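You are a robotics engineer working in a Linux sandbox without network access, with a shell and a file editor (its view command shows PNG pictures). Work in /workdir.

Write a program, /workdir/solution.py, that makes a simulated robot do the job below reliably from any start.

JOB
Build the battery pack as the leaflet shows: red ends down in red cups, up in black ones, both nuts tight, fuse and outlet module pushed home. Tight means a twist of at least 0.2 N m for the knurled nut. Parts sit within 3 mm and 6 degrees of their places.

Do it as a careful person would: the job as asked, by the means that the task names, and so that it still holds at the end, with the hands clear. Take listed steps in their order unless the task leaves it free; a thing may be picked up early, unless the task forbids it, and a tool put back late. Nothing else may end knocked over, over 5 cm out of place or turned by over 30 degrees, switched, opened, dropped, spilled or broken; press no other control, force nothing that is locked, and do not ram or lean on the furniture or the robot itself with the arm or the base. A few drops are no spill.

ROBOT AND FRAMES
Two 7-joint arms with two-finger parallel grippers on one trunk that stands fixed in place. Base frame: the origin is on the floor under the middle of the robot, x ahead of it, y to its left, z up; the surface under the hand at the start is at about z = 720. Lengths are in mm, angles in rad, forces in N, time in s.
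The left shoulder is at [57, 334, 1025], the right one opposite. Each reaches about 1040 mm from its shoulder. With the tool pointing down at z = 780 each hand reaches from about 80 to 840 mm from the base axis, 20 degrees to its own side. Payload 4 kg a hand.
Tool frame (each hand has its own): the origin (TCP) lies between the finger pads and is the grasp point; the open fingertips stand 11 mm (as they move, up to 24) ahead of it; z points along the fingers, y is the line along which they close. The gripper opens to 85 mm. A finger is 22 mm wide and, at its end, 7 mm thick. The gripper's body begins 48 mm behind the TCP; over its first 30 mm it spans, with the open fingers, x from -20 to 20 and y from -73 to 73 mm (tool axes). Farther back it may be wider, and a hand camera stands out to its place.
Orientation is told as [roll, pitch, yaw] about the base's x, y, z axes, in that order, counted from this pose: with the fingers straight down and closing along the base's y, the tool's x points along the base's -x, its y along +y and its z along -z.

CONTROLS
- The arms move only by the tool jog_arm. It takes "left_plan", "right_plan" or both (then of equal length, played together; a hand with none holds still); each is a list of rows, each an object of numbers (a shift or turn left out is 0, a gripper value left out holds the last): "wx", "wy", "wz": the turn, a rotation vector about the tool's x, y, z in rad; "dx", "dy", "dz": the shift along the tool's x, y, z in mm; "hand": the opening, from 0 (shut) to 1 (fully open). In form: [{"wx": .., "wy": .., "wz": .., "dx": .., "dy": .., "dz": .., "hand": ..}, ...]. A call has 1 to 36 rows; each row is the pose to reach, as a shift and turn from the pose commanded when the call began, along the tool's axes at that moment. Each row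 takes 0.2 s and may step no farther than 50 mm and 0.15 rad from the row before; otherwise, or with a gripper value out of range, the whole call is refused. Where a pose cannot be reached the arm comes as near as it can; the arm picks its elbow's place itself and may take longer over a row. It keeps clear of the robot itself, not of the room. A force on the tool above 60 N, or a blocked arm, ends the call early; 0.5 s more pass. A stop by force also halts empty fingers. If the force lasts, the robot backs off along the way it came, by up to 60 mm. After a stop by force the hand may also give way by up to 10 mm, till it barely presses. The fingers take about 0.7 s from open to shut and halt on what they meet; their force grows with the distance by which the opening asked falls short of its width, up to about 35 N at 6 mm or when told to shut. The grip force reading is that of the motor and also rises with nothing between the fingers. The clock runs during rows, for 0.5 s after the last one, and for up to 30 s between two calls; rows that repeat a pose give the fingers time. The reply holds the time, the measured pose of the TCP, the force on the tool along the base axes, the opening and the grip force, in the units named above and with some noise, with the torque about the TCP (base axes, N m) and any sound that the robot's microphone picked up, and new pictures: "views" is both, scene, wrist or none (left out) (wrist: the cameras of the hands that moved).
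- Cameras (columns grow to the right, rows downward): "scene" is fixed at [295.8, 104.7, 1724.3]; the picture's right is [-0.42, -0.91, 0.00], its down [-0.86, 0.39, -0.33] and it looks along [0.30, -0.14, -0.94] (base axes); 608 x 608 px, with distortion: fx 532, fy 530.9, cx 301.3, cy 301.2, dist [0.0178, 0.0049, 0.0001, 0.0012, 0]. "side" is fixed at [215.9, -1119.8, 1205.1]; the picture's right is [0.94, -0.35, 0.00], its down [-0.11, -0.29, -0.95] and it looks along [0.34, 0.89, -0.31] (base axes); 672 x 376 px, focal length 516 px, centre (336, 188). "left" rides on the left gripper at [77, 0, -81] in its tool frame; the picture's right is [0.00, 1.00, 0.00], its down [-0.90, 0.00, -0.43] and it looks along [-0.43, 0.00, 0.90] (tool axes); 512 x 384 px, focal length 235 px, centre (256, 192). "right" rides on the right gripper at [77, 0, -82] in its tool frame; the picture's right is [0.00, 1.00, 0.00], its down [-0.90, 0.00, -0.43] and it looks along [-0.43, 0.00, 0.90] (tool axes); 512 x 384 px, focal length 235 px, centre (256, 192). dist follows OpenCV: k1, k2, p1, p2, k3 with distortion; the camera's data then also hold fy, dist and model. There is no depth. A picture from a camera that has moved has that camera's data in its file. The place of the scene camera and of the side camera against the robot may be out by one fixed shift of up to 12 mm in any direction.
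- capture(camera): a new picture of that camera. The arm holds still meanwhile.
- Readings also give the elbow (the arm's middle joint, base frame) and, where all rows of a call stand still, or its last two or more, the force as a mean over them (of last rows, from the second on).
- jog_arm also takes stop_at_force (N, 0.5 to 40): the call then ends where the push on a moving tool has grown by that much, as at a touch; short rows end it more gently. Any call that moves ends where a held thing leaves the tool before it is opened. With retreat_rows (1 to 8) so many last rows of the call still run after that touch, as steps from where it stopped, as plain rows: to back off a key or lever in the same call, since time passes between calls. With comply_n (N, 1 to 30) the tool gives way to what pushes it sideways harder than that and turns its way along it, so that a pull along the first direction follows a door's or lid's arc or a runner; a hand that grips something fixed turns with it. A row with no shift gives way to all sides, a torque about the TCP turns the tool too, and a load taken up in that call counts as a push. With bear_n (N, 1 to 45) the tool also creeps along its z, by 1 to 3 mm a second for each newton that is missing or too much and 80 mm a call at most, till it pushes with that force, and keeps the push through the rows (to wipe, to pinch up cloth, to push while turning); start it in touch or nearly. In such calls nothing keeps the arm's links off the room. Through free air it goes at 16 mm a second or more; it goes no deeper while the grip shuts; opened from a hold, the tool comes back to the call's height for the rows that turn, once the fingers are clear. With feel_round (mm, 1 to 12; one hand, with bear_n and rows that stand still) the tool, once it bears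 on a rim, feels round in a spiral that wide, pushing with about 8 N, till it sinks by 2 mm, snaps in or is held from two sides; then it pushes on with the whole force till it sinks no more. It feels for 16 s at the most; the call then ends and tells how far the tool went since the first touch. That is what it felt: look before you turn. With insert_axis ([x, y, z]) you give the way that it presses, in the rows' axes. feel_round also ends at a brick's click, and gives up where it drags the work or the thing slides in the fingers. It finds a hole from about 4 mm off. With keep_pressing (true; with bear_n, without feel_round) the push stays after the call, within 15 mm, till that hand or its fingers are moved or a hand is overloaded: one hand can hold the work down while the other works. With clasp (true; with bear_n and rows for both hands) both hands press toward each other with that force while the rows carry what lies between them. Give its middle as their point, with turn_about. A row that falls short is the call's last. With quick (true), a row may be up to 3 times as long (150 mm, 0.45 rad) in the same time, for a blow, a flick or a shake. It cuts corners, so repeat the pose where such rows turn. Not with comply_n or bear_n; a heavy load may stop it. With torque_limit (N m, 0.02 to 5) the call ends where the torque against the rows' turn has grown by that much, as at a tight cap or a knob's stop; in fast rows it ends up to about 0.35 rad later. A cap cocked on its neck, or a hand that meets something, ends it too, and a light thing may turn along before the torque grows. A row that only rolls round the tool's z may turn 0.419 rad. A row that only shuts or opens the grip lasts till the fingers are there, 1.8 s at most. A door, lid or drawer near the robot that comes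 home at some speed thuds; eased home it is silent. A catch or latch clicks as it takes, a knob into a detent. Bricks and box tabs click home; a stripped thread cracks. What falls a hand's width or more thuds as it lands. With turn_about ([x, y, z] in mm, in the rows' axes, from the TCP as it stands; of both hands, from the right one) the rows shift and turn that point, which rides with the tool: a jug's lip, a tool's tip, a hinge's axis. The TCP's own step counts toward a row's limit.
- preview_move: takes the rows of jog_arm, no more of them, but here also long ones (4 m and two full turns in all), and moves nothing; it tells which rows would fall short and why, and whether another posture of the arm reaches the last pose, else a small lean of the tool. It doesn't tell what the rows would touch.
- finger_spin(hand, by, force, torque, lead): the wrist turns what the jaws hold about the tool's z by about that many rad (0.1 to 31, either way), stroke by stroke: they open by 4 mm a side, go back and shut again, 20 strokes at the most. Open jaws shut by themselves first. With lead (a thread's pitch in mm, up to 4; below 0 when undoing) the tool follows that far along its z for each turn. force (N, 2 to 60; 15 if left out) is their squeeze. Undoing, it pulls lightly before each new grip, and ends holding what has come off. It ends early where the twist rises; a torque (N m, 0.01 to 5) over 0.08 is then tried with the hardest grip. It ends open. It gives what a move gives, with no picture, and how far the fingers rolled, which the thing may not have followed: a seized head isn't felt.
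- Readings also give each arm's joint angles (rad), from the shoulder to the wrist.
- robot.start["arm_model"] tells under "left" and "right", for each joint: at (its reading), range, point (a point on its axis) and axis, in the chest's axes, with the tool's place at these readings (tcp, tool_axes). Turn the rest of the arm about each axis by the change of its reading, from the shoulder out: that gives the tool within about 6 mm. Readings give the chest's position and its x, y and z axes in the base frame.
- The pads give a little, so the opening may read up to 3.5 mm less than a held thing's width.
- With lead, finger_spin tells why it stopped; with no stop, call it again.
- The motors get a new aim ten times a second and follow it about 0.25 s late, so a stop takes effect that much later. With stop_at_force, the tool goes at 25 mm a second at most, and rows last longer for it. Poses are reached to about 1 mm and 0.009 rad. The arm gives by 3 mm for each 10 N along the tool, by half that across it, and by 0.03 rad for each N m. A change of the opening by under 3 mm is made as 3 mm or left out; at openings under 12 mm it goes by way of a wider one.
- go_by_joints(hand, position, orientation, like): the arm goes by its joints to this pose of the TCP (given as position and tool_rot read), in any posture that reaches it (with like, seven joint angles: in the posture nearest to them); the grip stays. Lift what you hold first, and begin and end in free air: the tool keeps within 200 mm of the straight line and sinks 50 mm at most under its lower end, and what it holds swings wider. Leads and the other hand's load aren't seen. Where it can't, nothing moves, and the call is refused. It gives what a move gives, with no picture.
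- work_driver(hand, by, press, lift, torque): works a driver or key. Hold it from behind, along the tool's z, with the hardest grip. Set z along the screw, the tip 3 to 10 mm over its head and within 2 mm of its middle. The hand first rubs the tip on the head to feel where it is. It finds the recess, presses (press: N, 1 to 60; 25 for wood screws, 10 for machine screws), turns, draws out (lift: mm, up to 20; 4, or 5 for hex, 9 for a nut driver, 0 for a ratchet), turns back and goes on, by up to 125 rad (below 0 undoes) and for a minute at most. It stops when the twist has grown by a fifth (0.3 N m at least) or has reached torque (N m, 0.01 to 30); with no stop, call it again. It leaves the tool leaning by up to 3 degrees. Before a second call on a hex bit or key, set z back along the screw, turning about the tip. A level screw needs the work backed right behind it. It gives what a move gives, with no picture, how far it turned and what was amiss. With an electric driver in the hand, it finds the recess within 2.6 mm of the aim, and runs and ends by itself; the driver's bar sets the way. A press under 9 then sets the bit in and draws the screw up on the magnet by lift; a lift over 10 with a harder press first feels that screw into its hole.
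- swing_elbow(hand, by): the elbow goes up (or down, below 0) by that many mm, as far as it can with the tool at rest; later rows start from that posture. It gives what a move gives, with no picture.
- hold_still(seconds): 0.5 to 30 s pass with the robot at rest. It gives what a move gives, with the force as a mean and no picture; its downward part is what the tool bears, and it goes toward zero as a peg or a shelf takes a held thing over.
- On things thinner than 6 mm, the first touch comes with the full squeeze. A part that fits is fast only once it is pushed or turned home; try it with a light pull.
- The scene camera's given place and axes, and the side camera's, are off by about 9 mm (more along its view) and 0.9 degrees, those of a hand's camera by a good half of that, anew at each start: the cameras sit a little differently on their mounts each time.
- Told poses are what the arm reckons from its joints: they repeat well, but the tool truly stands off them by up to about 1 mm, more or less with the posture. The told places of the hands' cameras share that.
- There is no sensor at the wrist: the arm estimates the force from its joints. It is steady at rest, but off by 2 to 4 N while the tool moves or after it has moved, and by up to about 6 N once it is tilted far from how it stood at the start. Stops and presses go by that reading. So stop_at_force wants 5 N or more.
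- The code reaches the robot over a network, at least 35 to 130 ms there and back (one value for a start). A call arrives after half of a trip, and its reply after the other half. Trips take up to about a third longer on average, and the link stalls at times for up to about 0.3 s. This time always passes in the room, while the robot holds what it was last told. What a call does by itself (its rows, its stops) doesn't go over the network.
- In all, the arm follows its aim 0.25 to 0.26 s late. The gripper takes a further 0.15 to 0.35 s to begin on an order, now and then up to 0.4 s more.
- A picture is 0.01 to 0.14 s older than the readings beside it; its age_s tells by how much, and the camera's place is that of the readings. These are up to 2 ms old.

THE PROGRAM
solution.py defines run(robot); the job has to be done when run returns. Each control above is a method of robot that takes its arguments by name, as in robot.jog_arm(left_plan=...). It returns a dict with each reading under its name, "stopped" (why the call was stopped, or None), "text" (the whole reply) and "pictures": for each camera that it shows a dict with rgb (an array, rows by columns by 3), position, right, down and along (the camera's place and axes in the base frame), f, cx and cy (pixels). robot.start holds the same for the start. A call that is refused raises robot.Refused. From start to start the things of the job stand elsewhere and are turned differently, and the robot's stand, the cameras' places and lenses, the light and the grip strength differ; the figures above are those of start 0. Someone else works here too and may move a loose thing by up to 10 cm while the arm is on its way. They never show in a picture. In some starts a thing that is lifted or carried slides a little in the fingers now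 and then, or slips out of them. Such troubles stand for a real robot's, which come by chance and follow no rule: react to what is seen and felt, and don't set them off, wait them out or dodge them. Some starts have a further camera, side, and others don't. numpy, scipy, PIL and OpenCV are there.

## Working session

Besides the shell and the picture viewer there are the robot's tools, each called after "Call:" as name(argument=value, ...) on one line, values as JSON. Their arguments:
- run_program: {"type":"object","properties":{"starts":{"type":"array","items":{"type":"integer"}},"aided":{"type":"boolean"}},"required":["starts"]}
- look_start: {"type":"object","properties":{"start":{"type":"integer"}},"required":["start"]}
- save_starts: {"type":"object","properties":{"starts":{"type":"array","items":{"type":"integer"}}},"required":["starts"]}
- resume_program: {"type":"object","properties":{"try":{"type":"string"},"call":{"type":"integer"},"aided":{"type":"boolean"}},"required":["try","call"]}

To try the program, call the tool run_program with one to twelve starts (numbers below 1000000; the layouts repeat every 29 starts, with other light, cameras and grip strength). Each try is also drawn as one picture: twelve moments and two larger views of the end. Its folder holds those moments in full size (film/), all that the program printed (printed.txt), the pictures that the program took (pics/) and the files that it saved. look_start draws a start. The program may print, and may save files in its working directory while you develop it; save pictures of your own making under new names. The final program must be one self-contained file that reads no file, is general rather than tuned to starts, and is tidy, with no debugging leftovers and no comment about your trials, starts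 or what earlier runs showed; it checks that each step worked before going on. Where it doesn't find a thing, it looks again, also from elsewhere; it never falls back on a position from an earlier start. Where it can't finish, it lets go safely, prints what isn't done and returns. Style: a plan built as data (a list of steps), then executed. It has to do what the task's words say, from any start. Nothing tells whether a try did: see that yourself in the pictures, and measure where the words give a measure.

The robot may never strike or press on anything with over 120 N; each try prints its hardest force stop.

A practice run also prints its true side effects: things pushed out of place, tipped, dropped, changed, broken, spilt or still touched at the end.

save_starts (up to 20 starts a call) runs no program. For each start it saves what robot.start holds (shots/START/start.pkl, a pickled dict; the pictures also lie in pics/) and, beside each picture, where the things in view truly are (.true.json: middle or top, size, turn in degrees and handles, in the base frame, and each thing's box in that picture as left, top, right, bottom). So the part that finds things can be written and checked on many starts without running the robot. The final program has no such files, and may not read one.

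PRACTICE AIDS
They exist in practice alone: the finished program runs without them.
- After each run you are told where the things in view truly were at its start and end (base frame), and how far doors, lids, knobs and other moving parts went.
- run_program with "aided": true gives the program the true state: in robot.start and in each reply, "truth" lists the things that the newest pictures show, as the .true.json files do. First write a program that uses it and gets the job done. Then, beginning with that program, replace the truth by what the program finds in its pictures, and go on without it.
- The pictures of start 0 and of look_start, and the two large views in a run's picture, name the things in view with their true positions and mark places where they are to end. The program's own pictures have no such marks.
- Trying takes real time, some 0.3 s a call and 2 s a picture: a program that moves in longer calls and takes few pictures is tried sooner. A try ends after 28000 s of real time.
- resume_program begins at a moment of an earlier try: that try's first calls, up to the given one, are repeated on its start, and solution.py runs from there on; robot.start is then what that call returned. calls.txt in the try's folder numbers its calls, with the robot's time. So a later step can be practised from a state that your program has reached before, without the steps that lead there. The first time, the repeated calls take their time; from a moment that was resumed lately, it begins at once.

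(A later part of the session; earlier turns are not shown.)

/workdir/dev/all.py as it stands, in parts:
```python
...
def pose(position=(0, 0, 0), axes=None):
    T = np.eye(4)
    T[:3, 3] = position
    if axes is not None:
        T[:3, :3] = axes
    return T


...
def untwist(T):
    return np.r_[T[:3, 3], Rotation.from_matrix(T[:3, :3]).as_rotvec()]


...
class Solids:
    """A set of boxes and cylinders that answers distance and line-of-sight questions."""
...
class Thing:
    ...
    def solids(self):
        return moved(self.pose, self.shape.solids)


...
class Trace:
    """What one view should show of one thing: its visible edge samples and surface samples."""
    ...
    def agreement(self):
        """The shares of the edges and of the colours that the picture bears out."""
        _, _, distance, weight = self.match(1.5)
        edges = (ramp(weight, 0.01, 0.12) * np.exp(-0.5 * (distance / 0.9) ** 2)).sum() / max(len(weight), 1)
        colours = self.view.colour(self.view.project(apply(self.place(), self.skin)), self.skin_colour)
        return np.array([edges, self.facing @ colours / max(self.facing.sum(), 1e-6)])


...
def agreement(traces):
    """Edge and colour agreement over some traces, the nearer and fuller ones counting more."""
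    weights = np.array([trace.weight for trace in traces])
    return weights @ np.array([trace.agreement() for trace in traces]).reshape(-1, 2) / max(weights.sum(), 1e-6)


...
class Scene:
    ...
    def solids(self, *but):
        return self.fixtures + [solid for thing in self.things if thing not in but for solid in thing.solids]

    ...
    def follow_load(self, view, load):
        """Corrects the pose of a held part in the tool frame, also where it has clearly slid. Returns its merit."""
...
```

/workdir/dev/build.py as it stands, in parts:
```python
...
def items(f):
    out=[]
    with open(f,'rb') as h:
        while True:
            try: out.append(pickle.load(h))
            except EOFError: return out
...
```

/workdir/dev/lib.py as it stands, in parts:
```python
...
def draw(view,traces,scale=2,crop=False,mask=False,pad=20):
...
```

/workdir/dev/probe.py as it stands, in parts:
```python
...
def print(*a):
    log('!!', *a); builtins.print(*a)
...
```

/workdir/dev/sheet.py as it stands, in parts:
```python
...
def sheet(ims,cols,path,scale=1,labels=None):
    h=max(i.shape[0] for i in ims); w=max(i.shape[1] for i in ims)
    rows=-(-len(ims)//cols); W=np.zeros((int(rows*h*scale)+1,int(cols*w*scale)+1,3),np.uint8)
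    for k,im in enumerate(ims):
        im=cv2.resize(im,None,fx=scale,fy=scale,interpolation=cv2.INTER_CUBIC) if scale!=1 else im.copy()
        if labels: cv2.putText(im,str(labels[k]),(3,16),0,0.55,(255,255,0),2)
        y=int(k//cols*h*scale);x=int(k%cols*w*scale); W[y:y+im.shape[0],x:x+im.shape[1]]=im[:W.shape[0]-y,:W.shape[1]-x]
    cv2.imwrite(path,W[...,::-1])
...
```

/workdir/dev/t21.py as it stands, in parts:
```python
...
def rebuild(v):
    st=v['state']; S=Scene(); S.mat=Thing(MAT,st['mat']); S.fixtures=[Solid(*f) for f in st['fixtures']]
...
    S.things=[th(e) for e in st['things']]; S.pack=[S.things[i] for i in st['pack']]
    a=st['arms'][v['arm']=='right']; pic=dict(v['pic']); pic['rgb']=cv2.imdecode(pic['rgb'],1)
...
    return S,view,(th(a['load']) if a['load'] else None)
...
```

```bash
cd /workdir; cat src/70_work.py src/90_plan.py
```

```text
# ---------------------------------------------------------------------------
# The work: looking, fetching, passing, seating, and checking each of them.
# ---------------------------------------------------------------------------

# Stations of a hand camera: x and distance from the middle of the point that it looks at, heading and tilt.
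# The second sweep is made only where the first one leaves something unfound.
SWEEPS = (
    ((620, 330, 180, 0), (660, 110, 225, -5), (740, 110, -25, 25), (760, 340, 0, 25), (570, 250, 0, 20), (690, 190, -90, 0)),
    ((700, 480, -90, 0), (620, 80, -90, 0), (850, 140, -20, 35), (830, 420, 15, 35), (590, 470, 30, 15), (560, 100, -30, 10)),
)
STATION_ORDER = ((0, 1), (1, 0), (2, 3), (3, 2), (4, 5), (5, 4))
UNSEEN_TABLE = [box(680, 0, 420, 1400, TABLE_HEIGHT, 850), box(980, 0, 160, 1400, TABLE_HEIGHT, 1020)]
TOUCH = 7.0
SEEN = 0.25
SEATED = 3.5
MOST_TROUBLES = 6


class Builder:
    """Carries out the steps of the plan."""

    def __init__(self, robot):
        self.body, self.scene = Body(robot), Scene()
        self.fitted, self.done, self.stale, self.troubles = {}, set(), True, 0

    def relief(self, *but):
        return Relief(self.scene.solids(*but) or UNSEEN_TABLE)

    def seat(self, step):
        return self.scene.one(step.host).pose @ step.offset

    # -- Looking --

    def sweep(self, stations):
        """Views of the whole mat from both hands."""
        middle, views = self.scene.mat.middle[1] if self.scene.mat else -50, []
        for pair in STATION_ORDER:
            goals = {}
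            for arm, station in zip(self.body.arms, pair):
                x, y, heading, tilt = stations[station]
                point = np.array([x, middle + arm.side * y, TABLE_HEIGHT + MAT_THICKNESS])
                goals[arm] = arm.looking_at(point, 330, facing(arm.side * heading, tilt)), FULL_OPENING
            self.body.travel(goals, self.relief())
            for arm in self.body.arms:
                views.append(self.body.look(arm))
                views[-1].cover_hand(arm.load.solids if arm.load else ())
        return views

    def take_stock(self):
        views, held = [], [arm.load for arm in self.body.arms if arm.load]
        for stations in SWEEPS:
            views += self.sweep(stations)
            self.scene.take_in(views, held)
            if not self.scene.missing(PARTS, held):
                break
        if not self.scene.pack:
            raise Trouble("the base was not found")
        self.stale = False

    def glance(self, arm, things):
        """One picture, which sets right the poses of the hand, its load and some things."""
        view, hiding = self.body.look(arm), []
        view.error.pose = np.eye(4) if things else arm.error
        if arm.load:
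            if self.scene.follow_load(view, arm.load) < SEEN:
                self.shed(arm)
                raise Trouble("the part lay badly in the fingers, and was put down")
            hiding = moved(view.hand, arm.load.solids)
        if things:
            if self.scene.follow(view, things, hiding) < SEEN:
                self.stale = True
                raise Trouble(f"the {things[0].shape.name} is not where it was")
            arm.error = view.error.pose
        return view

    # -- Handling --

    def take_hold(self, arm, thing, place, width):
        """Shuts a hand on a part that is at a place."""
        self.body.grip(arm, 0)
        if not width - 5 < arm.opening < width + 2.5:
            self.body.grip(arm, max(width, arm.opening) + 8)
            raise Trouble(f"the fingers did not shut on the {thing.shape.name}")
        thing.pose = thing.gripped = squared(thing.shape, inv(arm.tool) @ place, width)
        arm.load, arm.width = thing, width

    def let_go(self, arm, place):
        """Opens a hand as far as there is room, leaves its part at a place, and rises."""
        thing, arm.load = arm.load, None
        self.body.grip(arm, arm.width + self.relief().slack(arm.tool, arm.width, 14))
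        thing.pose, thing.askew = place, False
        self.scene.things.append(thing)
        self.body.rise(arm, 6, 20, 42)
        return thing

    def sink(self, arm, level, force=TOUCH):
        """Goes straight down, slowly at both ends, till the hand is 4 mm under a level or touches. Returns its height over it."""
        depths, whole = [0.0], arm.target[2, 3] - level + 4
        while depths[-1] < whole:
            depths.append(min(depths[-1] + (5 if 6 < depths[-1] < whole - 20 else 2), whole))
        self.body.play({arm: [shift(z=-depth) @ arm.target for depth in depths[1:] or depths]}, stop_at_force=force)
        return arm.tool[2, 3] - level

    def shed(self, arm):
        """Puts down a load on a free spot by touch, however it lies in the fingers."""
        shape, attitude = arm.load.shape, aligning(arm.target[:3, 2], -Z) @ pose(axes=arm.target[:3, :3])
        lowest = pose(free_spots(self.body, self.scene, shape)[0] + fingertip(arm.opening) * Z) @ attitude
        self.body.travel({arm: (arm.within_reach(shift(z=2 * shape.radius) @ lowest), None)}, self.relief())
        self.sink(arm, lowest[2, 3])
        arm.load, self.stale = None, True
        self.body.grip(arm, min(arm.opening + 14, FULL_OPENING))

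    def fetch(self, move, step):
        arm, thing, relief = move.arm, move.thing, self.relief(move.thing)
        grasp = inv(thing.pose) @ move.tool
        opening = min(move.width + relief.slack(move.tool, move.width, 20), FULL_OPENING)
        rise = self.relief().excess(move.tool[None], arm.bulk(opening), 12)[0] + 18
        self.body.travel({arm: (shift(z=rise) @ move.tool, opening)}, self.relief())
        view = self.glance(arm, [thing])
        if not self.troubles and next(self.scene.gone(view), None):
            raise Trouble("something has been moved")
        tool = thing.pose @ grasp
        path = [arm.within_reach(shift(z=z) @ tool) for z in np.r_[np.arange(rise - 6, 6, -8), 3, 0]]
        if self.body.play({arm: path}, stop_at_force=10)["stopped"] and arm.tool[2, 3] > tool[2, 3] + 2:
            raise Trouble(f"the fingers met something on the way to the {thing.shape.name}")
        self.take_hold(arm, thing, thing.pose, move.width)
        self.scene.things.remove(thing)

    def hand_over(self, move, step):
        giver, taker, planned = move.arm, self.body.other(move.arm), move.arm.load.pose
        opening, taker.error = min(move.width + 16, FULL_OPENING), np.eye(4)
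        self.body.travel({giver: (move.tool, None), taker: (move.tool @ move.taking @ shift(z=-STANDOFF), opening)}, self.relief())
        self.glance(giver, [])
        if max(gap(planned, giver.load.pose)) > 3:
            return
        offered, views = Thing(step.shape, giver.tool @ giver.load.pose), [self.body.look(taker)]
        goal = offered.pose @ inv(planned) @ move.taking
        self.body.glide(taker, goal @ shift(z=-24))
        if self.body.glide(taker, goal, 8, stop_at_force=10)["stopped"]:
            self.body.glide(taker, goal @ shift(z=-STANDOFF))
            raise Trouble("the hands did not meet well")
        views.append(self.body.look(taker))
        fingers = Solids(moved(giver.tool, gripper(giver.opening)))
        adjust([Trace(view, offered, fingers) for view in views], [Freedom([offered], pose(offered.middle), OFFERED)], [3, 2, 1.5])
        self.take_hold(taker, giver.load, offered.pose, move.width)
        giver.load = None
        self.body.grip(giver, min(giver.width + 12, FULL_OPENING))
        self.body.glide(giver, giver.target @ shift(z=-STANDOFF))

    def park(self, move, step):
        arm, planned = move.arm, move.arm.load.pose
        self.body.travel({arm: (shift(z=16) @ move.tool, None)}, self.relief())
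        self.glance(arm, [])
        if max(gap(planned, arm.load.pose)) > 3:
            return
        tool = move.tool @ planned @ inv(arm.load.pose)
        self.body.glide(arm, shift(z=6) @ tool)
        if self.sink(arm, tool[2, 3]) > SEATED:
            self.stale = True
            raise Trouble("something is in the way on the mat")
        self.glance(arm, [self.let_go(arm, move.tool @ planned)])

    def deliver(self, move, step):
        arm, planned = move.arm, move.arm.load.pose
        twin = inv(self.seat(step)) @ move.tool @ planned

        def over(height):
            return shift(z=height) @ self.seat(step) @ twin @ inv(arm.load.pose)

        low = step.entry + 3
        high = max(self.relief().excess(move.tool[None], arm.bulk(arm.opening), 16)[0] + 14, low + 8)
        covering = step.shape in LARGE_PARTS
        self.body.travel({arm: (shift(-70 * covering) @ over(high), None)}, self.relief())
        self.glance(arm, self.scene.pack)
        if max(gap(planned, arm.load.pose)) > 3:
            return
        path = stretch(arm.target, over(high), 25) + stretch(over(high), over(low + 3), 20) + [over(low)]
        self.body.play({arm: [arm.within_reach(tool) for tool in path]})
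        for tries_left in range(3, -1, -1):
            self.glance(arm, [] if covering else self.scene.pack)
            arm.aim = arm.told
            if self.miss(arm, over(0)) < 0.3 or not tries_left:
                break
            self.body.play({arm: [over(low + z) for z in (3, 1.5, 0)]})
        step.insert(self, arm, step, over(0)[2, 3])
        thing = self.let_go(arm, self.seat(step))
        self.adopt(thing, step)
        if self.scene.bears_out(self.glance(arm, self.scene.pack), thing) is False:
            self.disown(step)
            raise Trouble(f"the {step.shape.name} is not seen in its place")

    @staticmethod
    def miss(arm, tool):
        """How far, sideways, the underside of the load is from where it would be at a tool pose."""
        hull = apply(arm.load.pose, arm.load.shape.hull)
        now, then = apply(arm.tool, hull), apply(tool, hull)
        return norm((now - then)[then[:, 2] < then[:, 2].min() + 1, :2], axis=1).max()

    def adopt(self, thing, step):
        self.scene.join(thing, self.scene.one(step.host).seat @ step.offset)
        self.fitted[step.name] = thing

    def disown(self, step):
        self.scene.pack.remove(self.fitted.pop(step.name))

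    # -- Ways to bring a part home; `level` is the height of the hand when the part is there --

    def feel_for_hole(self, arm, level, enough):
        """Lowers a part till it is no more than `enough` over its seat, feeling round where it meets a rim."""
        height = self.sink(arm, level)
        if height > enough:
            self.body.play({arm: [arm.target]}, bear_n=8, feel_round=3, insert_axis=(-arm.tool[2, :3]).tolist())
            height = arm.tool[2, 3] - level
            if height > enough:
                height = self.sink(arm, level)
        if height > enough:
            raise Trouble(f"the {arm.load.shape.name} does not go down")

    def slide_home(self, arm, step, level):
        self.feel_for_hole(arm, level, SEATED)

    def plug_in(self, arm, step, level):
        self.feel_for_hole(arm, level, step.entry - 2.5)
        self.sink(arm, level - 6, 30)

    def start_thread(self, arm, step, level):
        pass

    # -- Ways to make a part fast once it is in --

    def hover(self, thing, spot, opening):
        """Brings the hand that reaches it best, pointing down, over a spot on a part of the pack. Returns the arm."""
        options = []
        for arm, heading in itertools.product(self.body.arms, range(0, 360, 30)):
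            tool = arm.within_reach(pose(apply(thing.pose, spot) + (fingertip(opening) + 14) * Z) @ facing(heading, 0))
            cost = arm.strain(shift(z=-1) @ tool) + angle(tool[:3, 2], -Z) / 2 + gap(arm.tool, tool)[0] / 1000
            options.append((cost + self.relief().crowding(shift(z=-12)[None] @ tool, opening)[0], arm, tool))
        _, arm, tool = min(options, key=lambda option: option[0])
        self.body.travel({arm: (tool, opening)}, self.relief())
        return arm

    def press_home(self, step):
        thing, top = self.fitted[step.name], step.shape.high[2] * Z
        arm = self.hover(thing, top, 0)
        self.glance(arm, self.scene.pack)
        tool = pose(apply(thing.pose, top) - apply(arm.target, fingertip(0) * Z)) @ arm.target
        self.body.glide(arm, shift(z=10) @ tool)
        self.sink(arm, tool[2, 3])
        self.sink(arm, tool[2, 3] - 10, 35)
        self.body.rise(arm, 3, 6)
        self.sink(arm, tool[2, 3])
        self.body.rise(arm, 6, 20, 42)

    # -- One step --

    def advance(self, step):
        """Makes the next move toward the end of a step."""
        if self.stale:
            self.take_stock()
        if step.name in self.fitted:
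            if step.secure:
                step.secure(self, step)
            self.done.add(step.name)
            return
        things = [thing for thing in self.scene.loose if thing.shape is step.shape]
        for thing in things:
            if any(np.less(gap(thing.pose, twin), (2.5, 9)).all() for twin in self.seat(step) @ step.shape.twins):
                return self.adopt(thing, step)
        if not things and not any(arm.load for arm in self.body.arms):
            raise Trouble(f"no {step.shape.name} was found")
        move = Router(self.body, self.scene, step, self.seat(step)).next_move(things)
        if move is NO_MOVE:
            for arm in self.body.arms:
                if arm.load:
                    self.shed(arm)
            raise Trouble(f"no way was found to fit the {step.shape.name}")
        {"fetch": self.fetch, "pass": self.hand_over, "park": self.park, "seat": self.deliver}[move.kind](move, step)

    def recover(self):
        """After trouble: the hands rise, and unless the part is still held all is looked over anew."""
        for arm in self.body.arms:
            with contextlib.suppress(Trouble):
                if arm.tool[2, 3] < 930:
                    self.body.rise(arm, 8, 25, 50)
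        self.stale = self.stale or not any(arm.load for arm in self.body.arms)

    def carry_out(self, step):
        """Returns whether the step got done."""
        self.troubles = 0
        for _ in range(30):
            try:
                self.advance(step)
            except Trouble as trouble:
                print(f"{step.name}: {trouble}")
                self.troubles += 1
                self.recover()
            if step.name in self.done or self.troubles == MOST_TROUBLES:
                break
        return step.name in self.done

    def stand_clear(self):
        """Puts down what is still held, and takes the hands away from the work."""
        for arm in self.body.arms:
            with contextlib.suppress(Trouble):
                if arm.load:
                    self.shed(arm)
        with contextlib.suppress(Trouble):
            self.body.travel({arm: (arm.rest, None) for arm in self.body.arms}, self.relief())


# ---------------------------------------------------------------------------
# The plan, in the leaflet's order. A step has its part, the thing and the pose
# in which that has its seat, the way down from first touch to seat, how it is
# put in, how it is made fast afterwards, and how far the hand may lean.
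# ---------------------------------------------------------------------------

Step = namedtuple("Step", "name shape host offset entry insert secure most_lean", defaults=(Builder.slide_home, None, 90))

PLAN = [
    *(Step(f"cell {i + 1}, red end up", CELL, BASE, shift(x, y, 9.7), 12.8)
      for i, (x, y, colour) in enumerate(CUPS) if colour == "black"),
    *(Step(f"cell {i + 1}, red end down", CELL, BASE, shift(x, y, 74.7) @ UPSIDE_DOWN, 12.8)
      for i, (x, y, colour) in enumerate(CUPS) if colour == "red"),
    *(Step(f"sleeve {i + 1}", SLEEVE, BASE, shift(0, y, 9.7), ROD_TOP - 9.7) for i, y in enumerate(RODS)),
    Step("holder", HOLDER, BASE, shift(0, 0, 64.7), ROD_TOP - 64.7),
    Step("red link", RED_LINK, HOLDER, shift(0, 40.5, 10), 14),
    Step("black link", BLACK_LINK, HOLDER, shift(0, -40.5, 10), 14),
    Step("blue link", BLUE_LINK, HOLDER, shift(0, 0, 10), 14),
    Step("board", BOARD, BASE, shift(0, 0, 84.7), ROD_TOP - 84.7),
    *(Step(f"nut {i + 1}", NUT, BASE, shift(0, y, 90), ROD_TOP - 90, Builder.start_thread, None, 7)
      for i, y in enumerate(RODS)),
    Step("fuse", FUSE, BOARD, pose(FUSE_SOCKET), 16.5, Builder.plug_in, Builder.press_home),
    Step("outlet module", OUTLET, BOARD, pose(OUTLET_SOCKET), 9.7, Builder.plug_in, Builder.press_home),
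]


def run(robot):
    builder = Builder(robot)
    for index, step in enumerate(PLAN):
        if not builder.carry_out(step):
            print("Not done:", "; ".join(step.name for step in PLAN[index:]))
            break
    builder.stand_clear()
```

```bash
cd /workdir; cat dev/build.py dev/probe.py dev/x2.py dev/t21.py dev/gs.py dev/lib.py dev/lg.sh
```

```text
import sys,glob,pickle,os,base64,zlib
src=''.join(open(f).read() for f in sorted(glob.glob('/workdir/src/*.py')))
def items(f):
    out=[]
    with open(f,'rb') as h:
        while True:
            try: out.append(pickle.load(h))
            except EOFError: return out
if __name__=='__main__':
    if len(sys.argv)>1:
        pf='/workdir/dev/prints.pkl'
        pr=pickle.load(open(pf,'rb')) if os.path.exists(pf) else {}
        for d in glob.glob('/workdir/shots/*/start.pkl'):
            n=int(d.split('/')[-2])
            if n not in pr.values(): st=pickle.load(open(d,'rb')); pr[tuple(map(float,st['left_position']))+tuple(map(float,st['right_position']))]=n
        pickle.dump(pr,open(pf,'wb'))
        src+=open('/workdir/dev/probe.py').read()+'PRINTS = %r\n'%pr
        if sys.argv[1]!='-': src+=open('/workdir/dev/'+sys.argv[1]).read()
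        if len(sys.argv)>2:
            run,n=sys.argv[2],int(sys.argv[3]); st=[s for s in items(f'/workdir/runs/{run}/states.pkl') if s and s['n']==n][-1]
            src+='RESUME = %r\n'%base64.b64encode(zlib.compress(pickle.dumps((items(f'/workdir/runs/{run}/start.pkl')[0],st))))
    open('/workdir/solution.py','w').write(src); compile(src,'solution.py','exec')


# ===== development probe =====
import pickle, time, os, traceback, builtins, base64, zlib
np.set_printoptions(precision=2, suppress=True, linewidth=220)
LOG = open('log.txt', 'w')
def log(*a):
    LOG.write(' '.join(map(str, a)) + '\n'); LOG.flush()
def print(*a):
    log('!!', *a); builtins.print(*a)
SH = {s.name: s for s in PARTS}
P = dict(n=0, clock=0, pic=None, k=0, b=None)
def tw(T):
    v = untwist(T); return np.r_[v[:3], np.degrees(v[3:])].round(2)
def dump_state(b):
    S = b.scene
    if not S.mat: return None
    th = lambda t: (t.shape.name, t.pose, t.askew, t.gripped, t.seat)
    return dict(n=P['n'], mat=S.mat.pose, fixtures=[tuple(f) for f in S.fixtures], things=[th(t) for t in S.things],
                pack=[S.things.index(t) for t in S.pack], fitted={k: S.things.index(t) for k, t in b.fitted.items() if t in S.things}, stale=b.stale, done=set(b.done),
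                arms=[dict(mount=a.mount.pose, gain=a.mount.gain, aim=a.aim, told=a.told, error=a.error, load=th(a.load) if a.load else None, width=a.width, opening=a.opening) for a in b.body.arms])
def restore(b, d, told=False):
    S = b.scene
    def th(e):
        t = Thing(SH[e[0]], e[1]); t.askew, t.gripped, t.seat = e[2:]; return t
    S.mat = Thing(MAT, d['mat']); S.fixtures = [Solid(*f) for f in d['fixtures']]; S.things = [th(e) for e in d['things']]
    S.pack = [S.things[i] for i in d['pack']]; b.fitted = {k: S.things[i] for k, i in d['fitted'].items()}; b.stale = d['stale']; b.done = set(d['done']); P['n'] = d['n']
    for a, e in zip(b.body.arms, d['arms']):
        a.mount.gain = e['gain']; a.mount.pose, a.aim, a.error, a.width = e['mount'], e['aim'], e['error'], e['width']; a.load = th(e['load']) if e['load'] else None
        if told: a.told, a.opening = e['told'], e['opening']
def wrap(cls, name):
    def deco(f):
        old = getattr(cls, name)
        setattr(cls, name, lambda *a, **k: f(old, *a, **k))
    return deco
def save(name, obj):
    with open(name, 'ab') as f: pickle.dump(obj, f)
@wrap(Body, 'call')
def _(old, self, control, **k):
    before = {a: a.told for a in self.arms}; P['n'] += 1
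    try: r = old(self, control, **k)
    except Trouble as e: log('   #%d' % P['n'], control, 'REFUSED', e); raise
    if control == 'capture':
        P['pic'] = r['pictures'][k['camera']]; return r
    if control == 'preview_move':
        if 'fall short' in r['text']: log('   preview', r['text'][:300])
        return r
    P['clock'] = r['clock']
    opts = {x: (np.round(y, 2).tolist() if not isinstance(y, (str, bool)) else y) for x, y in k.items() if not x.endswith('_plan')}
    out = '   #%d t%.1f %s %s' % (P['n'], r['clock'], control[:11], opts or '')
    for a in self.arms:
        rows = k.get(a.name + '_plan')
        if rows or k.get('hand') == a.name:
            err = ''
            if rows:
                w = a.aim @ twist([rows[-1].get(x, 0) for x in ('dx', 'dy', 'dz', 'wx', 'wy', 'wz')])
                err = 'r%d e%s/%.2f' % (len(rows), (a.told[:3, 3] - w[:3, 3]).round(1), gap(w, a.told)[1])
            out += ' %s %s %s F%s o%.1f' % (a.name[0].upper(), a.told[:3, 3].round(1), err, a.force, a.opening)
            if k.get('quick'): out += ' q7 %.1f' % a.joints[6]
    log(out)
    extra = {x: r[x] for x in r if not x.startswith(('left', 'right', 'chest', 'stopped')) and x not in ('text', 'clock', 'pictures')}
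    if extra or (r['stopped'] and 'as was asked' not in r['stopped']) or 'reach' in r['text']:
        log('      >', (r['stopped'] or '').split(';')[0][:150], extra, 'REACH' if 'reach' in r['text'] else '')
    elif r['stopped']: log('      > touch')
    return r
@wrap(Body, 'look')
def _(old, self, arm):
    v = old(self, arm); v.rgb = P['pic']['rgb']; P['k'] += 1; v.k = P['k']; P['view'] = v
    pic = dict(P['pic']); pic['rgb'] = cv2.imencode('.png', v.rgb)[1]
    save('views.pkl', dict(k=v.k, n=P['n'], arm=arm.name, pic=pic, tool=v.tool, opening=v.opening, state=dump_state(P['b'])))
    return v
def overlay(view, traces, label):
    im = cv2.resize(view.rgb, None, fx=2, fy=2, interpolation=cv2.INTER_CUBIC)
    for t in traces:
        for q in (t.laid()[1] + .5) * 2 - .5:
            x, y = int(round(q[0])), int(round(q[1]))
            if 0 < x < 1024 and 0 < y < 768: im[y, x] = (0, 255, 255) if t.carried_along else (255, 0, 255)
    cv2.putText(im, label, (5, 22), 0, 0.7, (255, 255, 0), 2)
    cv2.imwrite('g%03d.jpg' % view.k, im[..., ::-1], [1, 92])
@wrap(Scene, 'follow')
def _(old, self, view, things, *a, **k):
    p = things[0].pose; m = old(self, view, things, *a, **k)
    log('   v%d follow %s merit %.2f moved %s %.2f err %s' % (view.k, things[0].shape.name, m, (things[0].pose[:3, 3] - p[:3, 3]).round(2), gap(p, things[0].pose)[1], tw(view.error.pose)[:3])); return m
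@wrap(Scene, 'follow_load')
def _(old, self, view, load, *a, **k):
    g = load.gripped; m = old(self, view, load, *a, **k); f = shift(z=fingertip(view.opening) - 8)
    log('   v%d load %s merit %.2f off %s %s' % (view.k, load.shape.name, m, tw(inv(f) @ load.pose @ inv(g) @ f), 'SLID' if g is not load.gripped else '')); return m
@wrap(Builder, 'glance')
def _(old, self, arm, things, *a, **k):
    try: return old(self, arm, things, *a, **k)
    finally:
        v = P['view']; hid = moved(v.hand @ arm.load.pose, arm.load.shape.solids) if arm.load else []
        tr = [Trace(v, t, Solids(self.scene.solids(t) + hid)) for t in things] + ([Trace(v, arm.load, Solids(self.scene.solids()), True)] if arm.load else [])
        overlay(v, [t for t in tr if len(t.rows)], '%d %s' % (v.k, P.get('step', '')))
@wrap(Router, 'next_move')
def _(old, self, *a):
    t = time.process_time(); m = old(self, *a)
    if m.kind: log(' MOVE', m.kind, m.arm.name, 'cost %.1f' % m.cost, m.tool[:3, 3].round(1), 'z', m.tool[:3, 2], 'y', m.tool[:3, 1], m.width, '%.1fs' % (time.process_time() - t))
    return m
@wrap(Builder, 'advance')
def _(old, self, step):
    if P.get('step') != step.name: log('STEP', step.name, 't%.0f' % P['clock'], 'call', P['n'])
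    P['step'] = step.name; save('states.pkl', dump_state(self)); return old(self, step)
@wrap(Builder, 'take_stock')
def _(old, self):
    old(self); S = self.scene
    log('STOCK missing', [s.name for s in S.missing(PARTS, [a.load for a in self.body.arms if a.load])], ' '.join('%s%s%s' % (t.shape.name[:4], t.middle.round().astype(int), '' if t.pose[2, 2] > .99 else '/%.0f' % angle(t.pose[:3, 2], Z)) for t in S.loose))
    if P.get('hook'): P.pop('hook')(self)
@wrap(Builder, '__init__')
def _(old, self, robot):
    if RESUME:
        start0, state = pickle.loads(zlib.decompress(base64.b64decode(RESUME)))
        class R0: start = start0
        old(self, R0); self.body.robot = robot
        restore(self, state, True)
        if 'left_position' in robot.start:
            for a in self.body.arms: a.read(robot.start)
    else:
        old(self, robot)
        st = dict(robot.start); st['pictures'] = {c: {x: y for x, y in p.items() if x != 'rgb'} for c, p in st['pictures'].items()}; P['start'] = st
    save('start.pkl', P.get('start') or start0)
    P['b'] = self
_run = run
def run(robot):
    global PLAN
    s = PRINTS.get(tuple(robot.start.get('left_position', ())) + tuple(robot.start.get('right_position', ())))
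    log('start', s, os.path.exists('/workdir/src'))
    try: experiment(s, robot)
    except Exception: log(traceback.format_exc()); builtins.print(traceback.format_exc()[-900:])
    log('END t%.0f calls %d' % (P['clock'], P['n'])); builtins.print('END t%.0f calls %d' % (P['clock'], P['n']))
def only(*names):
    PLAN[:] = [st for st in PLAN if any(st.name.startswith(n) for n in names)]
def experiment(s, robot): _run(robot)
RESUME = None
_miss = Builder.miss
def miss(arm, tool):
    m = _miss(arm, tool); log('   miss %.2f' % m, tw(inv(pose(tool[:3, 3])) @ arm.tool @ inv(tool) @ pose(tool[:3, 3]))); return m
Builder.miss = staticmethod(miss)
@wrap(Builder, 'sink')
def _(old, self, arm, level, *a):
    p = arm.tool; h = old(self, arm, level, *a); log('   sink h %.1f drift %s' % (h, (arm.tool - p)[:2, 3].round(1))); return h
@wrap(Scene, 'bears_out')
def _(old, self, view, thing):
    r = old(self, view, thing)
    if r is False or thing in self.pack:
        t = Trace(view, thing, Solids(self.solids(thing))); log('   v%d bears %s %s share %.2f' % (view.k, thing.shape.name, r, t.share), t.agreement() if len(t.rows) else '', thing.middle.round())
    return r
@wrap(Builder, 'take_hold')
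def _(old, self, arm, thing, place, width):
    if arm is not None and self.body.other(arm).load: log('   offered moved', (place[:3, 3] - (self.body.other(arm).tool @ thing.pose)[:3, 3]).round(2))
    return old(self, arm, thing, place, width)
def nut_z(b, arm):
    v = b.body.look(arm); v.error.pose = arm.error; t = Thing(NUT, b.scene.one(BASE).pose @ shift(0, P['y'], 97)); tr = Trace(v, t, None)
    zs = np.arange(-9, 10, .25); sc = tr.rate(np.array([shift(z=z) for z in zs])); t.pose = shift(z=zs[sc.argmax()]) @ t.pose
    log('   v%d nut over seat %.2f' % (v.k, 7 + zs[sc.argmax()]), sc.max()); overlay(v, [Trace(v, t, None)], 'nut')
def experiment(s, robot):
    def screw(self, arm, step, level):
        P['y'] = step.offset[1, 3]; self.sink(arm, level)
        if s == 3:
            self.body.play({arm: [arm.target] * 2}, bear_n=5)
            self.body.play({arm: [arm.target @ turn(Z, 20 * i) for i in range(1, 9)]}, bear_n=5)
        for by in (6, 9):
            self.body.work(arm, "finger_spin", by=by, force=15, torque=0.35, lead=1.0); nut_z(self, arm)
    if s in (3, 4): only('sleeve', 'holder', 'red', 'bl', 'board', 'nut 2' if s == 4 else 'nut 1', 'fuse', 'outlet')
    else: only('cell', 'sleeve', 'holder', 'red', 'bl', 'board', 'fuse', 'outlet')
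    PLAN[:] = [st._replace(insert=screw) if st.shape is NUT else st for st in PLAN]
    _run(robot)
from lib import *
from build import items
SH={s.name:s for s in PARTS}
def rebuild(v):
    st=v['state']; S=Scene(); S.mat=Thing(MAT,st['mat']); S.fixtures=[Solid(*f) for f in st['fixtures']]
    def th(e): t=Thing(SH[e[0]],e[1]); t.askew,t.gripped,t.seat=(e[2:]+(None,))[:3]; return t
    S.things=[th(e) for e in st['things']]; S.pack=[S.things[i] for i in st['pack']]
    a=st['arms'][v['arm']=='right']; pic=dict(v['pic']); pic['rgb']=cv2.imdecode(pic['rgb'],1)
    view=View(pic,Mount(a['mount']),v['tool'],v['opening']); view.rgb=pic['rgb']; view.k=v['k']
    return S,view,(th(a['load']) if a['load'] else None)
if __name__=='__main__':
    ims=[];lab=[]
    for run,ks in(('009_start0',((14,14),(16,14),(22,21),(26,26),(27,27),(28,27),(30,27))),('009_start3',((14,14),)),('009_start13',((14,14),)),('009_start4',((14,14),))):
        V={v['k']:v for v in items(f'/workdir/runs/{run}/views.pkl')}
        for k,k0 in ks:
            S,view,_=rebuild(V[k]); load=rebuild(V[k0])[2]; load.pose=load.gripped
            t=Trace(view,load,None,True); print(run,k,t.agreement(),len(t.rows),untwist(load.pose)[:3])
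            ims.append(draw(view,[t],5)[5*170:5*290,5*216:5*296]); lab.append(run[9:]+':%d'%k)
    sheet(ims,5,'/workdir/v/s.png',0.75,lab)
import sys,cv2,numpy as np
from sheet import sheet
run=sys.argv[1]; ks=eval(sys.argv[2]); cols=int(sys.argv[3]); sc=float(sys.argv[4]); crop=eval(sys.argv[5]) if len(sys.argv)>5 else (0,0,1024,768)
d=run if run.startswith('/') else '/workdir/runs/'+run
sheet([cv2.imread(f'{d}/g{k:03d}.jpg')[crop[1]:crop[3],crop[0]:crop[2],::-1] for k in ks],cols,'/workdir/v/s.png',sc,ks)
import sys,pickle,glob,json,time
sys.path.insert(0,'/workdir/dev')
from sheet import sheet
exec(compile(''.join(open(f).read() for f in sorted(glob.glob('/workdir/src/*.py'))),'/workdir/dev/all.py','exec'))
open('/workdir/dev/all.py','w').write(''.join(open(f).read() for f in sorted(glob.glob('/workdir/src/*.py'))))
np.set_printoptions(precision=2,suppress=True,linewidth=220)
R0=np.diag([-1.,1,-1])
def toolpose(rd,h): return pose(rd[h+'_position'],Rotation.from_euler('xyz',rd[h+'_tool_rot']).as_matrix()@R0)
def campose(p): return pose(p['position'],Rotation.from_matrix(np.c_[p['right'],p['down'],p['along']]).as_matrix())
def load(run,tags=None):
    L=[p for p in pickle.load(open(f'/workdir/runs/{run}/log.pkl','rb')) if p['cam'] in('left','right') and (tags is None or p['tag'] in tags)]
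    M={}; V=[]
    for p in L:
        h=p['cam']; t=toolpose(p['read'],h)
        if h not in M: M[h]=Mount(inv(t)@campose(p)); M[h].told=M[h].pose
        v=View(p,M[h],t,p['read'][h+'_opening']); v.rgb=p['rgb']; v.name=h; v.tag=p['tag']; V.append(v)
    return V,M
def truth(s):
    out=[]
    for c in('scene','side','left','right'):
        for t in json.load(open(f'/workdir/shots/{s}/pics/000_{c}.true.json'))['things']:
            if not any(t['centre']==o['centre'] for o in out): out.append(t)
    return out
def draw(view,traces,scale=2,crop=False,mask=False,pad=20):
    im=cv2.resize(view.rgb,None,fx=scale,fy=scale,interpolation=cv2.INTER_CUBIC); U=[]
    if mask: m=cv2.resize(view.free,None,fx=scale,fy=scale,interpolation=cv2.INTER_NEAREST); im[cv2.Canny(m*255,50,100)>0]=(0,255,255)
    for t in traces:
        if t.view is not view: continue
        u=(t.laid()[1]+.5)*scale-.5; U.append(u)
        for q in u:
            x,y=int(round(q[0])),int(round(q[1]))
            if x>0 and y>0: im[y:y+1+(scale>2),x:x+1+(scale>2)]=(255,0,255)
    if crop and U and len(np.vstack(U)):
        u=np.vstack(U); lo=np.maximum(u.min(0)-pad,0).astype(int); hi=(u.max(0)+pad).astype(int); im=im[lo[1]:hi[1],lo[0]:hi[0]]
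    return im
#!/bin/bash
# lg.sh run from to : compact log between two patterns
sed -n "/$2/,/$3/p" /workdir/runs/$1/log.txt | sed -e "s/{'quick': True}/q/; s/jog_arm //; s/{'stop_at_force': \([0-9.]*\)}/sf\1/; s/  */ /g; s/\[ /[/g; s/'//g; s/the right tool went since the first touch/went/; s/the left tool went since the first touch/went/" | cut -c1-${4:-190}
```

```bash
cd /workdir; ls runs/010_start3 | grep -v '^g' ; ls runs/010_start3/film; ls runs/010_start3/pics | wc -l; dev/lg.sh 010_start3 "STEP nut" "STEP fuse" 330
```

```text
calls.txt
film
film.png
log.txt
pics
printed.txt
solution.py
start.pkl
states.pkl
views.pkl
00_0s.png
01_37s.png
02_60s.png
03_90s.png
04_114s.png
05_145s.png
06_171s.png
07_217s.png
08_328s.png
09_411s.png
10_513s.png
11_628s.png
304
STEP nut 1 t206 call 157
 MOVE fetch right cost 1.4 [772.5 -485.8 759.9] z [0.03 -0.01 -1. ] y [-0.26 -0.97 0. ] 26.0 0.1s
 #159 t209.8 q R [772.6 -486.3 786. ] r12 e[0. -0.5 -0.5]/0.34 F[1.5 1.1 -1.9] o46.5 q7 -0.1
 v58 follow nut merit 0.68 moved [0.29 -0.66 0. ] 2.34 err [-0.01 -0.01 -0.04]
 #161 t211.7 sf10 R [772.9 -486. 758.9] r4 e[0.1 0.4 -1. ]/0.37 F[0.6 1.3 0.6] o46.5
 #162 t212.9 R [773. -486.1 759.4] r1 e[0.2 0.3 -0.5]/0.37 F[0.7 1.4 0.1] o25.2
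 MOVE seat right cost 0.5 [719.5 -61.2 849.4] z [0.03 0.01 -1. ] y [0.27 -0.96 -0. ] None 0.0s
 #164 t217.1 q R [718.8 -62.1 878.6] r13 e[-0.7 -0.9 -0.3]/0.16 F[-0.4 1. -1.7] o25.2 q7 -0.1
 v59 load nut merit 0.86 off [0.34 -0.02 0.14 0.01 0.1 0. ] 
 v59 follow base merit 0.60 moved [-0.13 -0.94 0. ] 0.02 err [0.09 -0.03 -1.26]
 #166 t219.5 R [718.4 -61. 865.2] r3 e[-0.6 1.2 -0.6]/0.19 F[0.3 1. -1.4] o25.2
 v60 load nut merit 0.83 off [0.36 -0.01 0.14 0.01 0.1 0. ] 
 v60 follow base merit 0.62 moved [0.47 -0.04 0. ] 0.07 err [0.08 -0.01 -1.37]
 miss 1.75 [-1.15 1.25 17. 0.13 -0.07 0.16]
 #168 t221.0 R [719.7 -62.8 865.9] r3 e[0.2 -0.5 0.2]/0.22 F[1.1 1.3 0.4] o25.2
 v61 load nut merit 0.81 off [0.36 -0.04 0.14 0.01 0.13 0. ] 
 v61 follow base merit 0.64 moved [-0.49 -0.07 0. ] 0.06 err [0.12 -0.01 -1.59]
 miss 0.89 [0.75 -0.43 17.93 0.14 -0.11 0.1 ]
 #170 t222.6 R [719. -62. 866.3] r3 e[0. 0.4 0.8]/0.55 F[1.4 -0.2 1. ] o25.2
 v62 load nut merit 0.82 off [0.35 -0.04 0.14 0.01 0.14 0. ] 
 v62 follow base merit 0.63 moved [0.08 -0.31 0. ] 0.06 err [0.08 0.01 -1.49]
 miss 0.62 [-0.16 0.66 18.22 -0.29 0.19 -0.36]
 #172 t224.2 R [719.3 -63.4 865.5] r3 e[0.1 -0.8 -0.1]/0.22 F[1.6 0.6 0. ] o25.2
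 v63 load nut merit 0.79 off [0.37 -0.04 0.14 0.01 0.12 0. ] 
 v63 follow base merit 0.65 moved [-0.23 0.03 0. ] 0.07 err [0.09 -0. -1.32]
 miss 0.87 [0.48 -0.76 17.26 0.13 -0.05 0.1 ]
 #174 t227.1 sf7.0 R [718.9 -62.1 854.6] r11 e[-0.4 1.3 10.4]/0.34 F[2. -1.1 0. ] o25.2
 > touch
 sink h 6.4 drift [-0.4 1.3]
 #175 t228.1 {bear_n: 5} R [718.9 -62.1 854.6] r2 e[-0. -0. 0.]/0.00 F[-0.8 -1.1 5.1] o25.2
 #176 t232.8 {bear_n: 5} R [719. -62.3 853.4] r8 e[-0.1 -0.3 -1.2]/0.20 F[-2.6 -1.8 5.2] o25.2
 #177 t264.1 finger_spin {hand: right, by: 6, force: 15, torque: 0.35, lead: 1.0} R [718.7 -61.2 852.6] F[0.7 1.3 -0.5] o38.5
 > {fingers rolled: 6.004, strokes: 3} 
 v64 nut over seat 16.25 0.324278814174693
 #179 t309.7 finger_spin {hand: right, by: 9, force: 15, torque: 0.35, lead: 1.0} R [717.7 -61.4 850.8] F[1. -0.8 -0.8] o38.5
 > {fingers rolled: 9.006, strokes: 4} 
 v65 nut over seat 16.25 0.3570840506855763
 #181 t310.7 R [717.7 -61.4 850.7] r1 e[0. 0. -0.1]/0.00 F[1. -0.8 -0.9] o38.5
 #182 t312.0 R [717.8 -61.1 893.1] r3 e[0.1 0.3 0.3]/0.35 F[0.5 0. 0.8] o38.5
 v66 follow base merit 0.52 moved [-0.6 1.93 0. ] 0.78 err [0.01 -0.03 -0.73]
 v66 bears nut True share 1.00 [0.65 0.49] [718. -60. 830.]
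STEP fuse t312 call 183
```

```bash
cd /workdir; dev/lg.sh 010_start4 "STEP nut" "STEP fuse" 330 | tail -32; cat runs/010_start3/calls.txt | sed -n '150,165p'
```

```text
STEP nut 2 t311 call 242
 MOVE fetch right cost 0.4 [564.6 -223.7 759.9] z [0. 0. -1.] y [0.26 -0.97 -0. ] 26.0 0.2s
 #244 t313.8 q R [564.5 -223.8 790.9] r9 e[-0.1 -0.1 0.3]/0.24 F[-1.3 -0.2 0.2] o46.0 q7 0.1
 v89 follow nut merit 0.77 moved [0.11 -0.15 0. ] 0.76 err [-0. -0. -0.]
 #246 t315.9 sf10 R [565.1 -223.7 760.2] r5 e[0.4 0.1 0.3]/0.30 F[0.3 0.5 -0.5] o46.0
 #247 t317.8 R [565.1 -223.7 760.5] r1 e[0.4 0.1 0.6]/0.21 F[-0.1 0.4 -0.2] o25.2
 MOVE seat right cost 0.0 [721.9 -167.7 850.5] z [0. 0. -1.] y [0. -1. -0.] None 0.0s
 #249 t320.7 q R [722.5 -167.2 879.3] r9 e[0.6 0.5 0.3]/0.28 F[-2.3 -0.7 -1. ] o25.2 q7 -0.2
 v90 load nut merit 0.82 off [-0.02 0.13 0. 0.01 0.09 -0. ] 
 v90 follow base merit 0.68 moved [-0.42 -0.78 0. ] 0.07 err [0.02 -0.01 -0.66]
 #251 t322.2 R [721. -167.9 867.3] r3 e[-0.4 0.5 -0. ]/0.20 F[-1.1 -1.8 -0.3] o25.2
 v91 load nut merit 0.80 off [-0.02 0.15 0. 0.01 0.05 -0. ] 
 v91 follow base merit 0.66 moved [-0.21 0.2 0. ] 0.09 err [0. -0. -1.]
 miss 0.49 [-0.31 0.22 17.8 0.16 0.15 -0.07]
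 #253 t323.8 R [721.5 -168.4 866.8] r3 e[0.2 -0.3 -0.2]/0.23 F[-1.2 -1.3 -1.7] o25.2
 v92 load nut merit 0.81 off [-0.01 0.15 0. 0.01 0.05 -0. ] 
 v92 follow base merit 0.68 moved [-0.09 -0.08 0. ] 0.04 err [-0. -0.01 -1.02]
 miss 0.21 [0.22 -0.21 17.32 0.16 0.15 -0.12]
 #255 t325.9 sf7.0 R [722.1 -168.3 863.5] r11 e[0.6 0.1 18. ]/0.00 F[-1.9 -1.7 -0.8] o25.2
 > touch
 sink h 14.0 drift [0.6 0.1]
 #256 t360.0 finger_spin {hand: right, by: 6, force: 15, torque: 0.35, lead: 1.0} R [721.5 -168.4 865.6] F[-0.6 0.8 -2.6] o0.0
 > the grip shut on nothing {fingers rolled: 5.76, strokes: 3} 
 v93 nut over seat 16.75 0.6247331345429226
 #258 t362.2 finger_spin {hand: right, by: 9, force: 15, torque: 0.35, lead: 1.0} R [721.6 -168.4 865.6] F[-0.7 1. -2.6] o0.0
 > the jaws are shut, and hold nothing {fingers rolled: 0.0, strokes: 0} 
 v94 nut over seat 16.75 0.5504704696766058
 #260 t363.7 R [721.5 -168.4 865.4] r1 e[-0.1 0. -0.2]/0.00 F[0.1 1.1 -2.7] o40.0
 #261 t364.9 R [721.5 -168.8 907.7] r3 e[-0.1 -0.4 0.1]/0.00 F[-0.5 0.6 -1.5] o40.0
 v95 follow base merit 0.58 moved [0.08 -0.35 0. ] 0.21 err [0.01 -0.01 -0.84]
 v95 bears nut True share 1.00 [0.28 0.87] [721. -169. 830.]
STEP fuse t365 call 262
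150 197.6 s jog_arm
151 197.7 s capture
152 199.6 s jog_arm
153 199.7 s capture
154 203.5 s jog_arm
155 204.7 s jog_arm
156 205.9 s jog_arm
157 206.0 s capture
158 206.6 s preview_move
159 209.8 s jog_arm
160 209.9 s capture
161 211.7 s jog_arm
162 212.9 s jog_arm
163 213.2 s preview_move
164 217.1 s jog_arm
165 217.2 s capture
```

```bash
cd /workdir; for r in 0 3 4 13; do echo == $r; grep -n "load \(outlet\|fuse\)" runs/010_start$r/log.txt | sed 's/  */ /g; s/\[ /[/' | cut -d: -f2- | cut -c1-90 | awk 'NR%1==0' | head -32; done
```

```text
== 0
 v166 load fuse merit 0.76 off [-4.82 0.14 8.25 -0.03 10.16 0.04] SLID
 v167 load fuse merit 0.81 off [-0.13 0.05 -0.02 -0.02 -0.11 0.04] 
 v168 load fuse merit 0.82 off [-0.13 -0.01 -0.04 -0.01 -0.05 0.04] 
 v169 load fuse merit 0.82 off [-0.13 0.01 -0.03 -0.02 -0.07 0.05] 
 v170 load fuse merit 0.83 off [-0.09 -0.04 -0.04 -0.01 -0.05 0.04] 
 v171 load fuse merit 0.81 off [-0.13 0.02 -0.04 -0.02 -0.06 0.03] 
 v175 load outlet merit 0.26 off [-0.21 0.15 -0.06 0. 0.03 0.02] 
 v176 load outlet merit 0.21 off [-0.35 0.1 -0.14 -0. -0.07 0.03] 
 v190 load outlet merit 0.78 off [0.32 -0.19 0.08 -0.01 0.18 0.06] 
 v193 load outlet merit 0.76 off [0.32 -0.15 0.06 -0.02 -0.16 0.01] 
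 v196 load outlet merit 0.80 off [0.12 -0.11 0.05 -0.01 -0.05 -0.01] 
 v199 load outlet merit 0.71 off [0.4 -0.19 0.1 -0.04 -0.14 0.08] 
 v202 load outlet merit 0.73 off [0.64 -0.08 0.14 -0.05 -0.03 0.08] 
 v205 load outlet merit 0.26 off [0.09 0.13 0.04 -0.03 0.1 0.09] 
 v206 load outlet merit 0.22 off [-0.06 0.13 -0.04 -0.02 0. 0.07] 
 v220 load outlet merit 0.35 off [0.24 0.14 0.05 -0.01 -0.07 0.01] 
 v221 load outlet merit 0.30 off [0.27 0.17 0.04 -0.01 -0.15 0.03] 
 v222 load outlet merit 0.32 off [0.29 0.26 0.03 -0.03 -0.16 0.04] 
 v223 load outlet merit 0.32 off [0.26 0.18 0.04 -0.01 -0.17 0.02] 
 v224 load outlet merit 0.32 off [0.3 0.24 0.03 -0.02 -0.14 0.03] 
== 3
 v68 load fuse merit 0.74 off [0.24 0.08 0.05 -0.01 0.1 0.01] 
 v69 load fuse merit 0.60 off [0.21 0.02 0.06 0. 0.05 -0. ] 
 v70 load fuse merit 0.64 off [0.18 0.01 0.05 0. 0.03 -0.01] 
 v71 load fuse merit 0.66 off [0.21 0.09 0.05 -0.01 0.04 -0. ] 
 v75 load outlet merit 0.25 off [0.09 0.09 0.01 0.07 0.01 -0.14] 
 v89 load outlet merit 0.25 off [0.58 0.06 0.21 0.05 0.18 -0.1 ] 
 v103 load outlet merit 0.25 off [0.21 0.13 0.05 0.07 0.06 -0.13] 
 v117 load outlet merit 0.26 off [0.17 0.06 0.03 0.05 0.04 -0.11] 
 v118 load outlet merit 0.25 off [-0.31 0.06 -0.17 0.04 -0.1 -0.08] 
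 v132 load outlet merit 0.26 off [0.31 0.09 0.08 0.06 0.08 -0.12] 
 v133 load outlet merit 0.24 off [0.12 0.07 -0. 0.05 0.01 -0.11] 
 v147 load outlet merit 0.26 off [0.09 0.07 -0. 0.07 0.01 -0.15] 
 v148 load outlet merit 0.24 off [-0.1 0.1 -0.08 0.05 -0.06 -0.11] 
== 4
 v97 load fuse merit 0.36 off [0.22 -0.12 0.05 0.01 0.1 -0.01] 
 v100 load fuse merit 0.50 off [-0.17 0. -0.05 0.01 -0.2 -0.02] 
 v101 load fuse merit 0.50 off [-0.17 0. -0.06 0.01 -0.22 -0.03] 
 v102 load fuse merit 0.52 off [-0.22 0. -0.08 0.02 -0.2 -0.05] 
 v103 load fuse merit 0.51 off [-0.22 0. -0.07 0.02 -0.22 -0.04] 
 v104 load fuse merit 0.50 off [-0.18 0. -0.07 0.01 -0.23 -0.03] 
 v108 load outlet merit 0.29 off [0.16 -0.06 0.06 0. 0.06 0. ] 
 v109 load outlet merit 0.27 off [-0.25 -0.14 -0.14 -0.04 -0.1 0.06] 
 v110 load outlet merit 0.27 off [-0.24 -0.12 -0.14 -0.04 -0.09 0.06] 
 v111 load outlet merit 0.27 off [-0.25 -0.13 -0.14 -0.04 -0.1 0.06] 
 v112 load outlet merit 0.27 off [-0.25 -0.12 -0.14 -0.04 -0.1 0.07] 
== 13
 v212 load fuse merit 0.67 off [-4.38 -0.08 7.56 0.02 -5.65 -0.02] SLID
 v213 load fuse merit 0.55 off [-1.75 -0.06 -1.43 0.02 11.38 -0.03] SLID
 v214 load fuse merit 0.66 off [-0.09 0. 0.02 0. 0.15 -0. ] 
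 v215 load fuse merit 0.74 off [0.26 -0. 0.06 0.02 0.19 -0.03] 
 v216 load fuse merit 0.71 off [0.28 -0. 0.08 0.01 0.29 -0.01] 
 v217 load fuse merit 0.75 off [0.26 -0. 0.08 0.01 0.26 -0.03] 
 v218 load fuse merit 0.59 off [0.11 -0. 0.05 0. 0.2 -0.01] 
 v219 load fuse merit 0.73 off [-3.66 -0.12 4.45 0.02 0.22 -0.01] SLID
 v220 load fuse merit 0.74 off [-0.02 -0.03 0.01 0.01 0.12 -0.02] 
 v221 load fuse merit 0.72 off [0.21 -0.01 0.02 0.02 0.06 -0.03] 
 v222 load fuse merit 0.67 off [0.1 -0.05 0.02 0.01 0.09 -0.02] 
 v226 load outlet merit 0.22 off [-0.23 0.21 -0.11 0.05 -0.16 -0.07] 
 v240 load outlet merit 0.22 off [-0.34 0.02 -0.08 -0.01 0.09 0.03] 
 v254 load outlet merit 0.24 off [-0.39 0.05 -0.1 0. 0.14 -0.02] 
 v268 load outlet merit 0.27 off [0.02 -0.01 -0.01 0.02 0.02 -0.06] 
 v269 load outlet merit 0.25 off [0.04 -0.04 -0.01 0.02 -0.03 -0.05] 
 v283 load outlet merit 0.26 off [0.09 0.04 0.02 -0.01 0.03 0.01] 
 v284 load outlet merit 0.22 off [0.11 0.02 0.02 -0.01 0.02 0.01] 
 v298 load outlet merit 0.26 off [0.13 0.01 0.01 0.02 0.01 -0.07] 
 v299 load outlet merit 0.25 off [0.13 -0.01 0.02 0.02 -0. -0.06] 
```

```bash
cd /workdir/dev; cat > t22.py <<'E'
from t21 import *
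import sys
def show(spec,cols,scale=4,box=(186,130,326,290),out=0.75):
    ims=[];lab=[];cache={}
    for run,k in spec:
        if run not in cache: cache[run]={v['k']:v for v in items(f'/workdir/runs/{run}/views.pkl')}
        S,view,load=rebuild(cache[run][k]); 
        view.error.pose=cache[run][k]['state']['arms'][cache[run][k]['arm']=='right']['error']
        m=S.follow_load(view,load); t=Trace(view,load,Solids(S.solids()),True)
        print(run,k,'%.2f'%m,t.agreement(),len(t.rows),untwist(load.pose)[:3],load.pose[:3,2])
        x0,y0,x1,y1=[scale*b for b in box]
        ims.append(draw(view,[t],scale)[y0:y1,x0:x1]); lab.append(run[9:]+':%d'%k)
    sheet(ims,cols,'/workdir/v/s.png',out,lab)
if __name__=='__main__':
    show([(('010_start%d'%s),k) for s,k in eval(sys.argv[1])],int(sys.argv[2]))
E
python t22.py "((0,175),(0,190),(0,221),(4,109),(0,166),(0,167),(13,212),(13,213))" 4
```

```text
010_start0 175 0.26 [0.48 0.22] 82 [-0.24  0.15 26.11] [ 0.06  0.   -1.  ]
010_start0 190 0.78 [0.84 0.89] 88 [ 0.57 -0.18 31.73] [ 0.03 -0.   -1.  ]
010_start0 221 0.30 [0.53 0.28] 89 [-0.17  0.18 32.54] [ 0.11 -0.   -0.99]
010_start4 109 0.27 [0.49 0.26] 77 [-0.38 -0.13 25.74] [-0. -0. -1.]
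010_start0 166 0.76 [0.83 0.85] 54 [ 4.28  0.16 38.78] [-0.82 -0.   -0.57]
010_start0 167 0.81 [0.89 0.86] 55 [ 4.11  0.22 38.77] [-0.82 -0.   -0.57]
010_start13 212 0.67 [0.89 0.6 ] 33 [-10.82  -0.08  38.44] [ 0.77 -0.   -0.64]
010_start13 213 0.55 [0.86 0.4 ] 30 [-7.95 -0.15 38.71] [ 0.63 -0.   -0.78]
```

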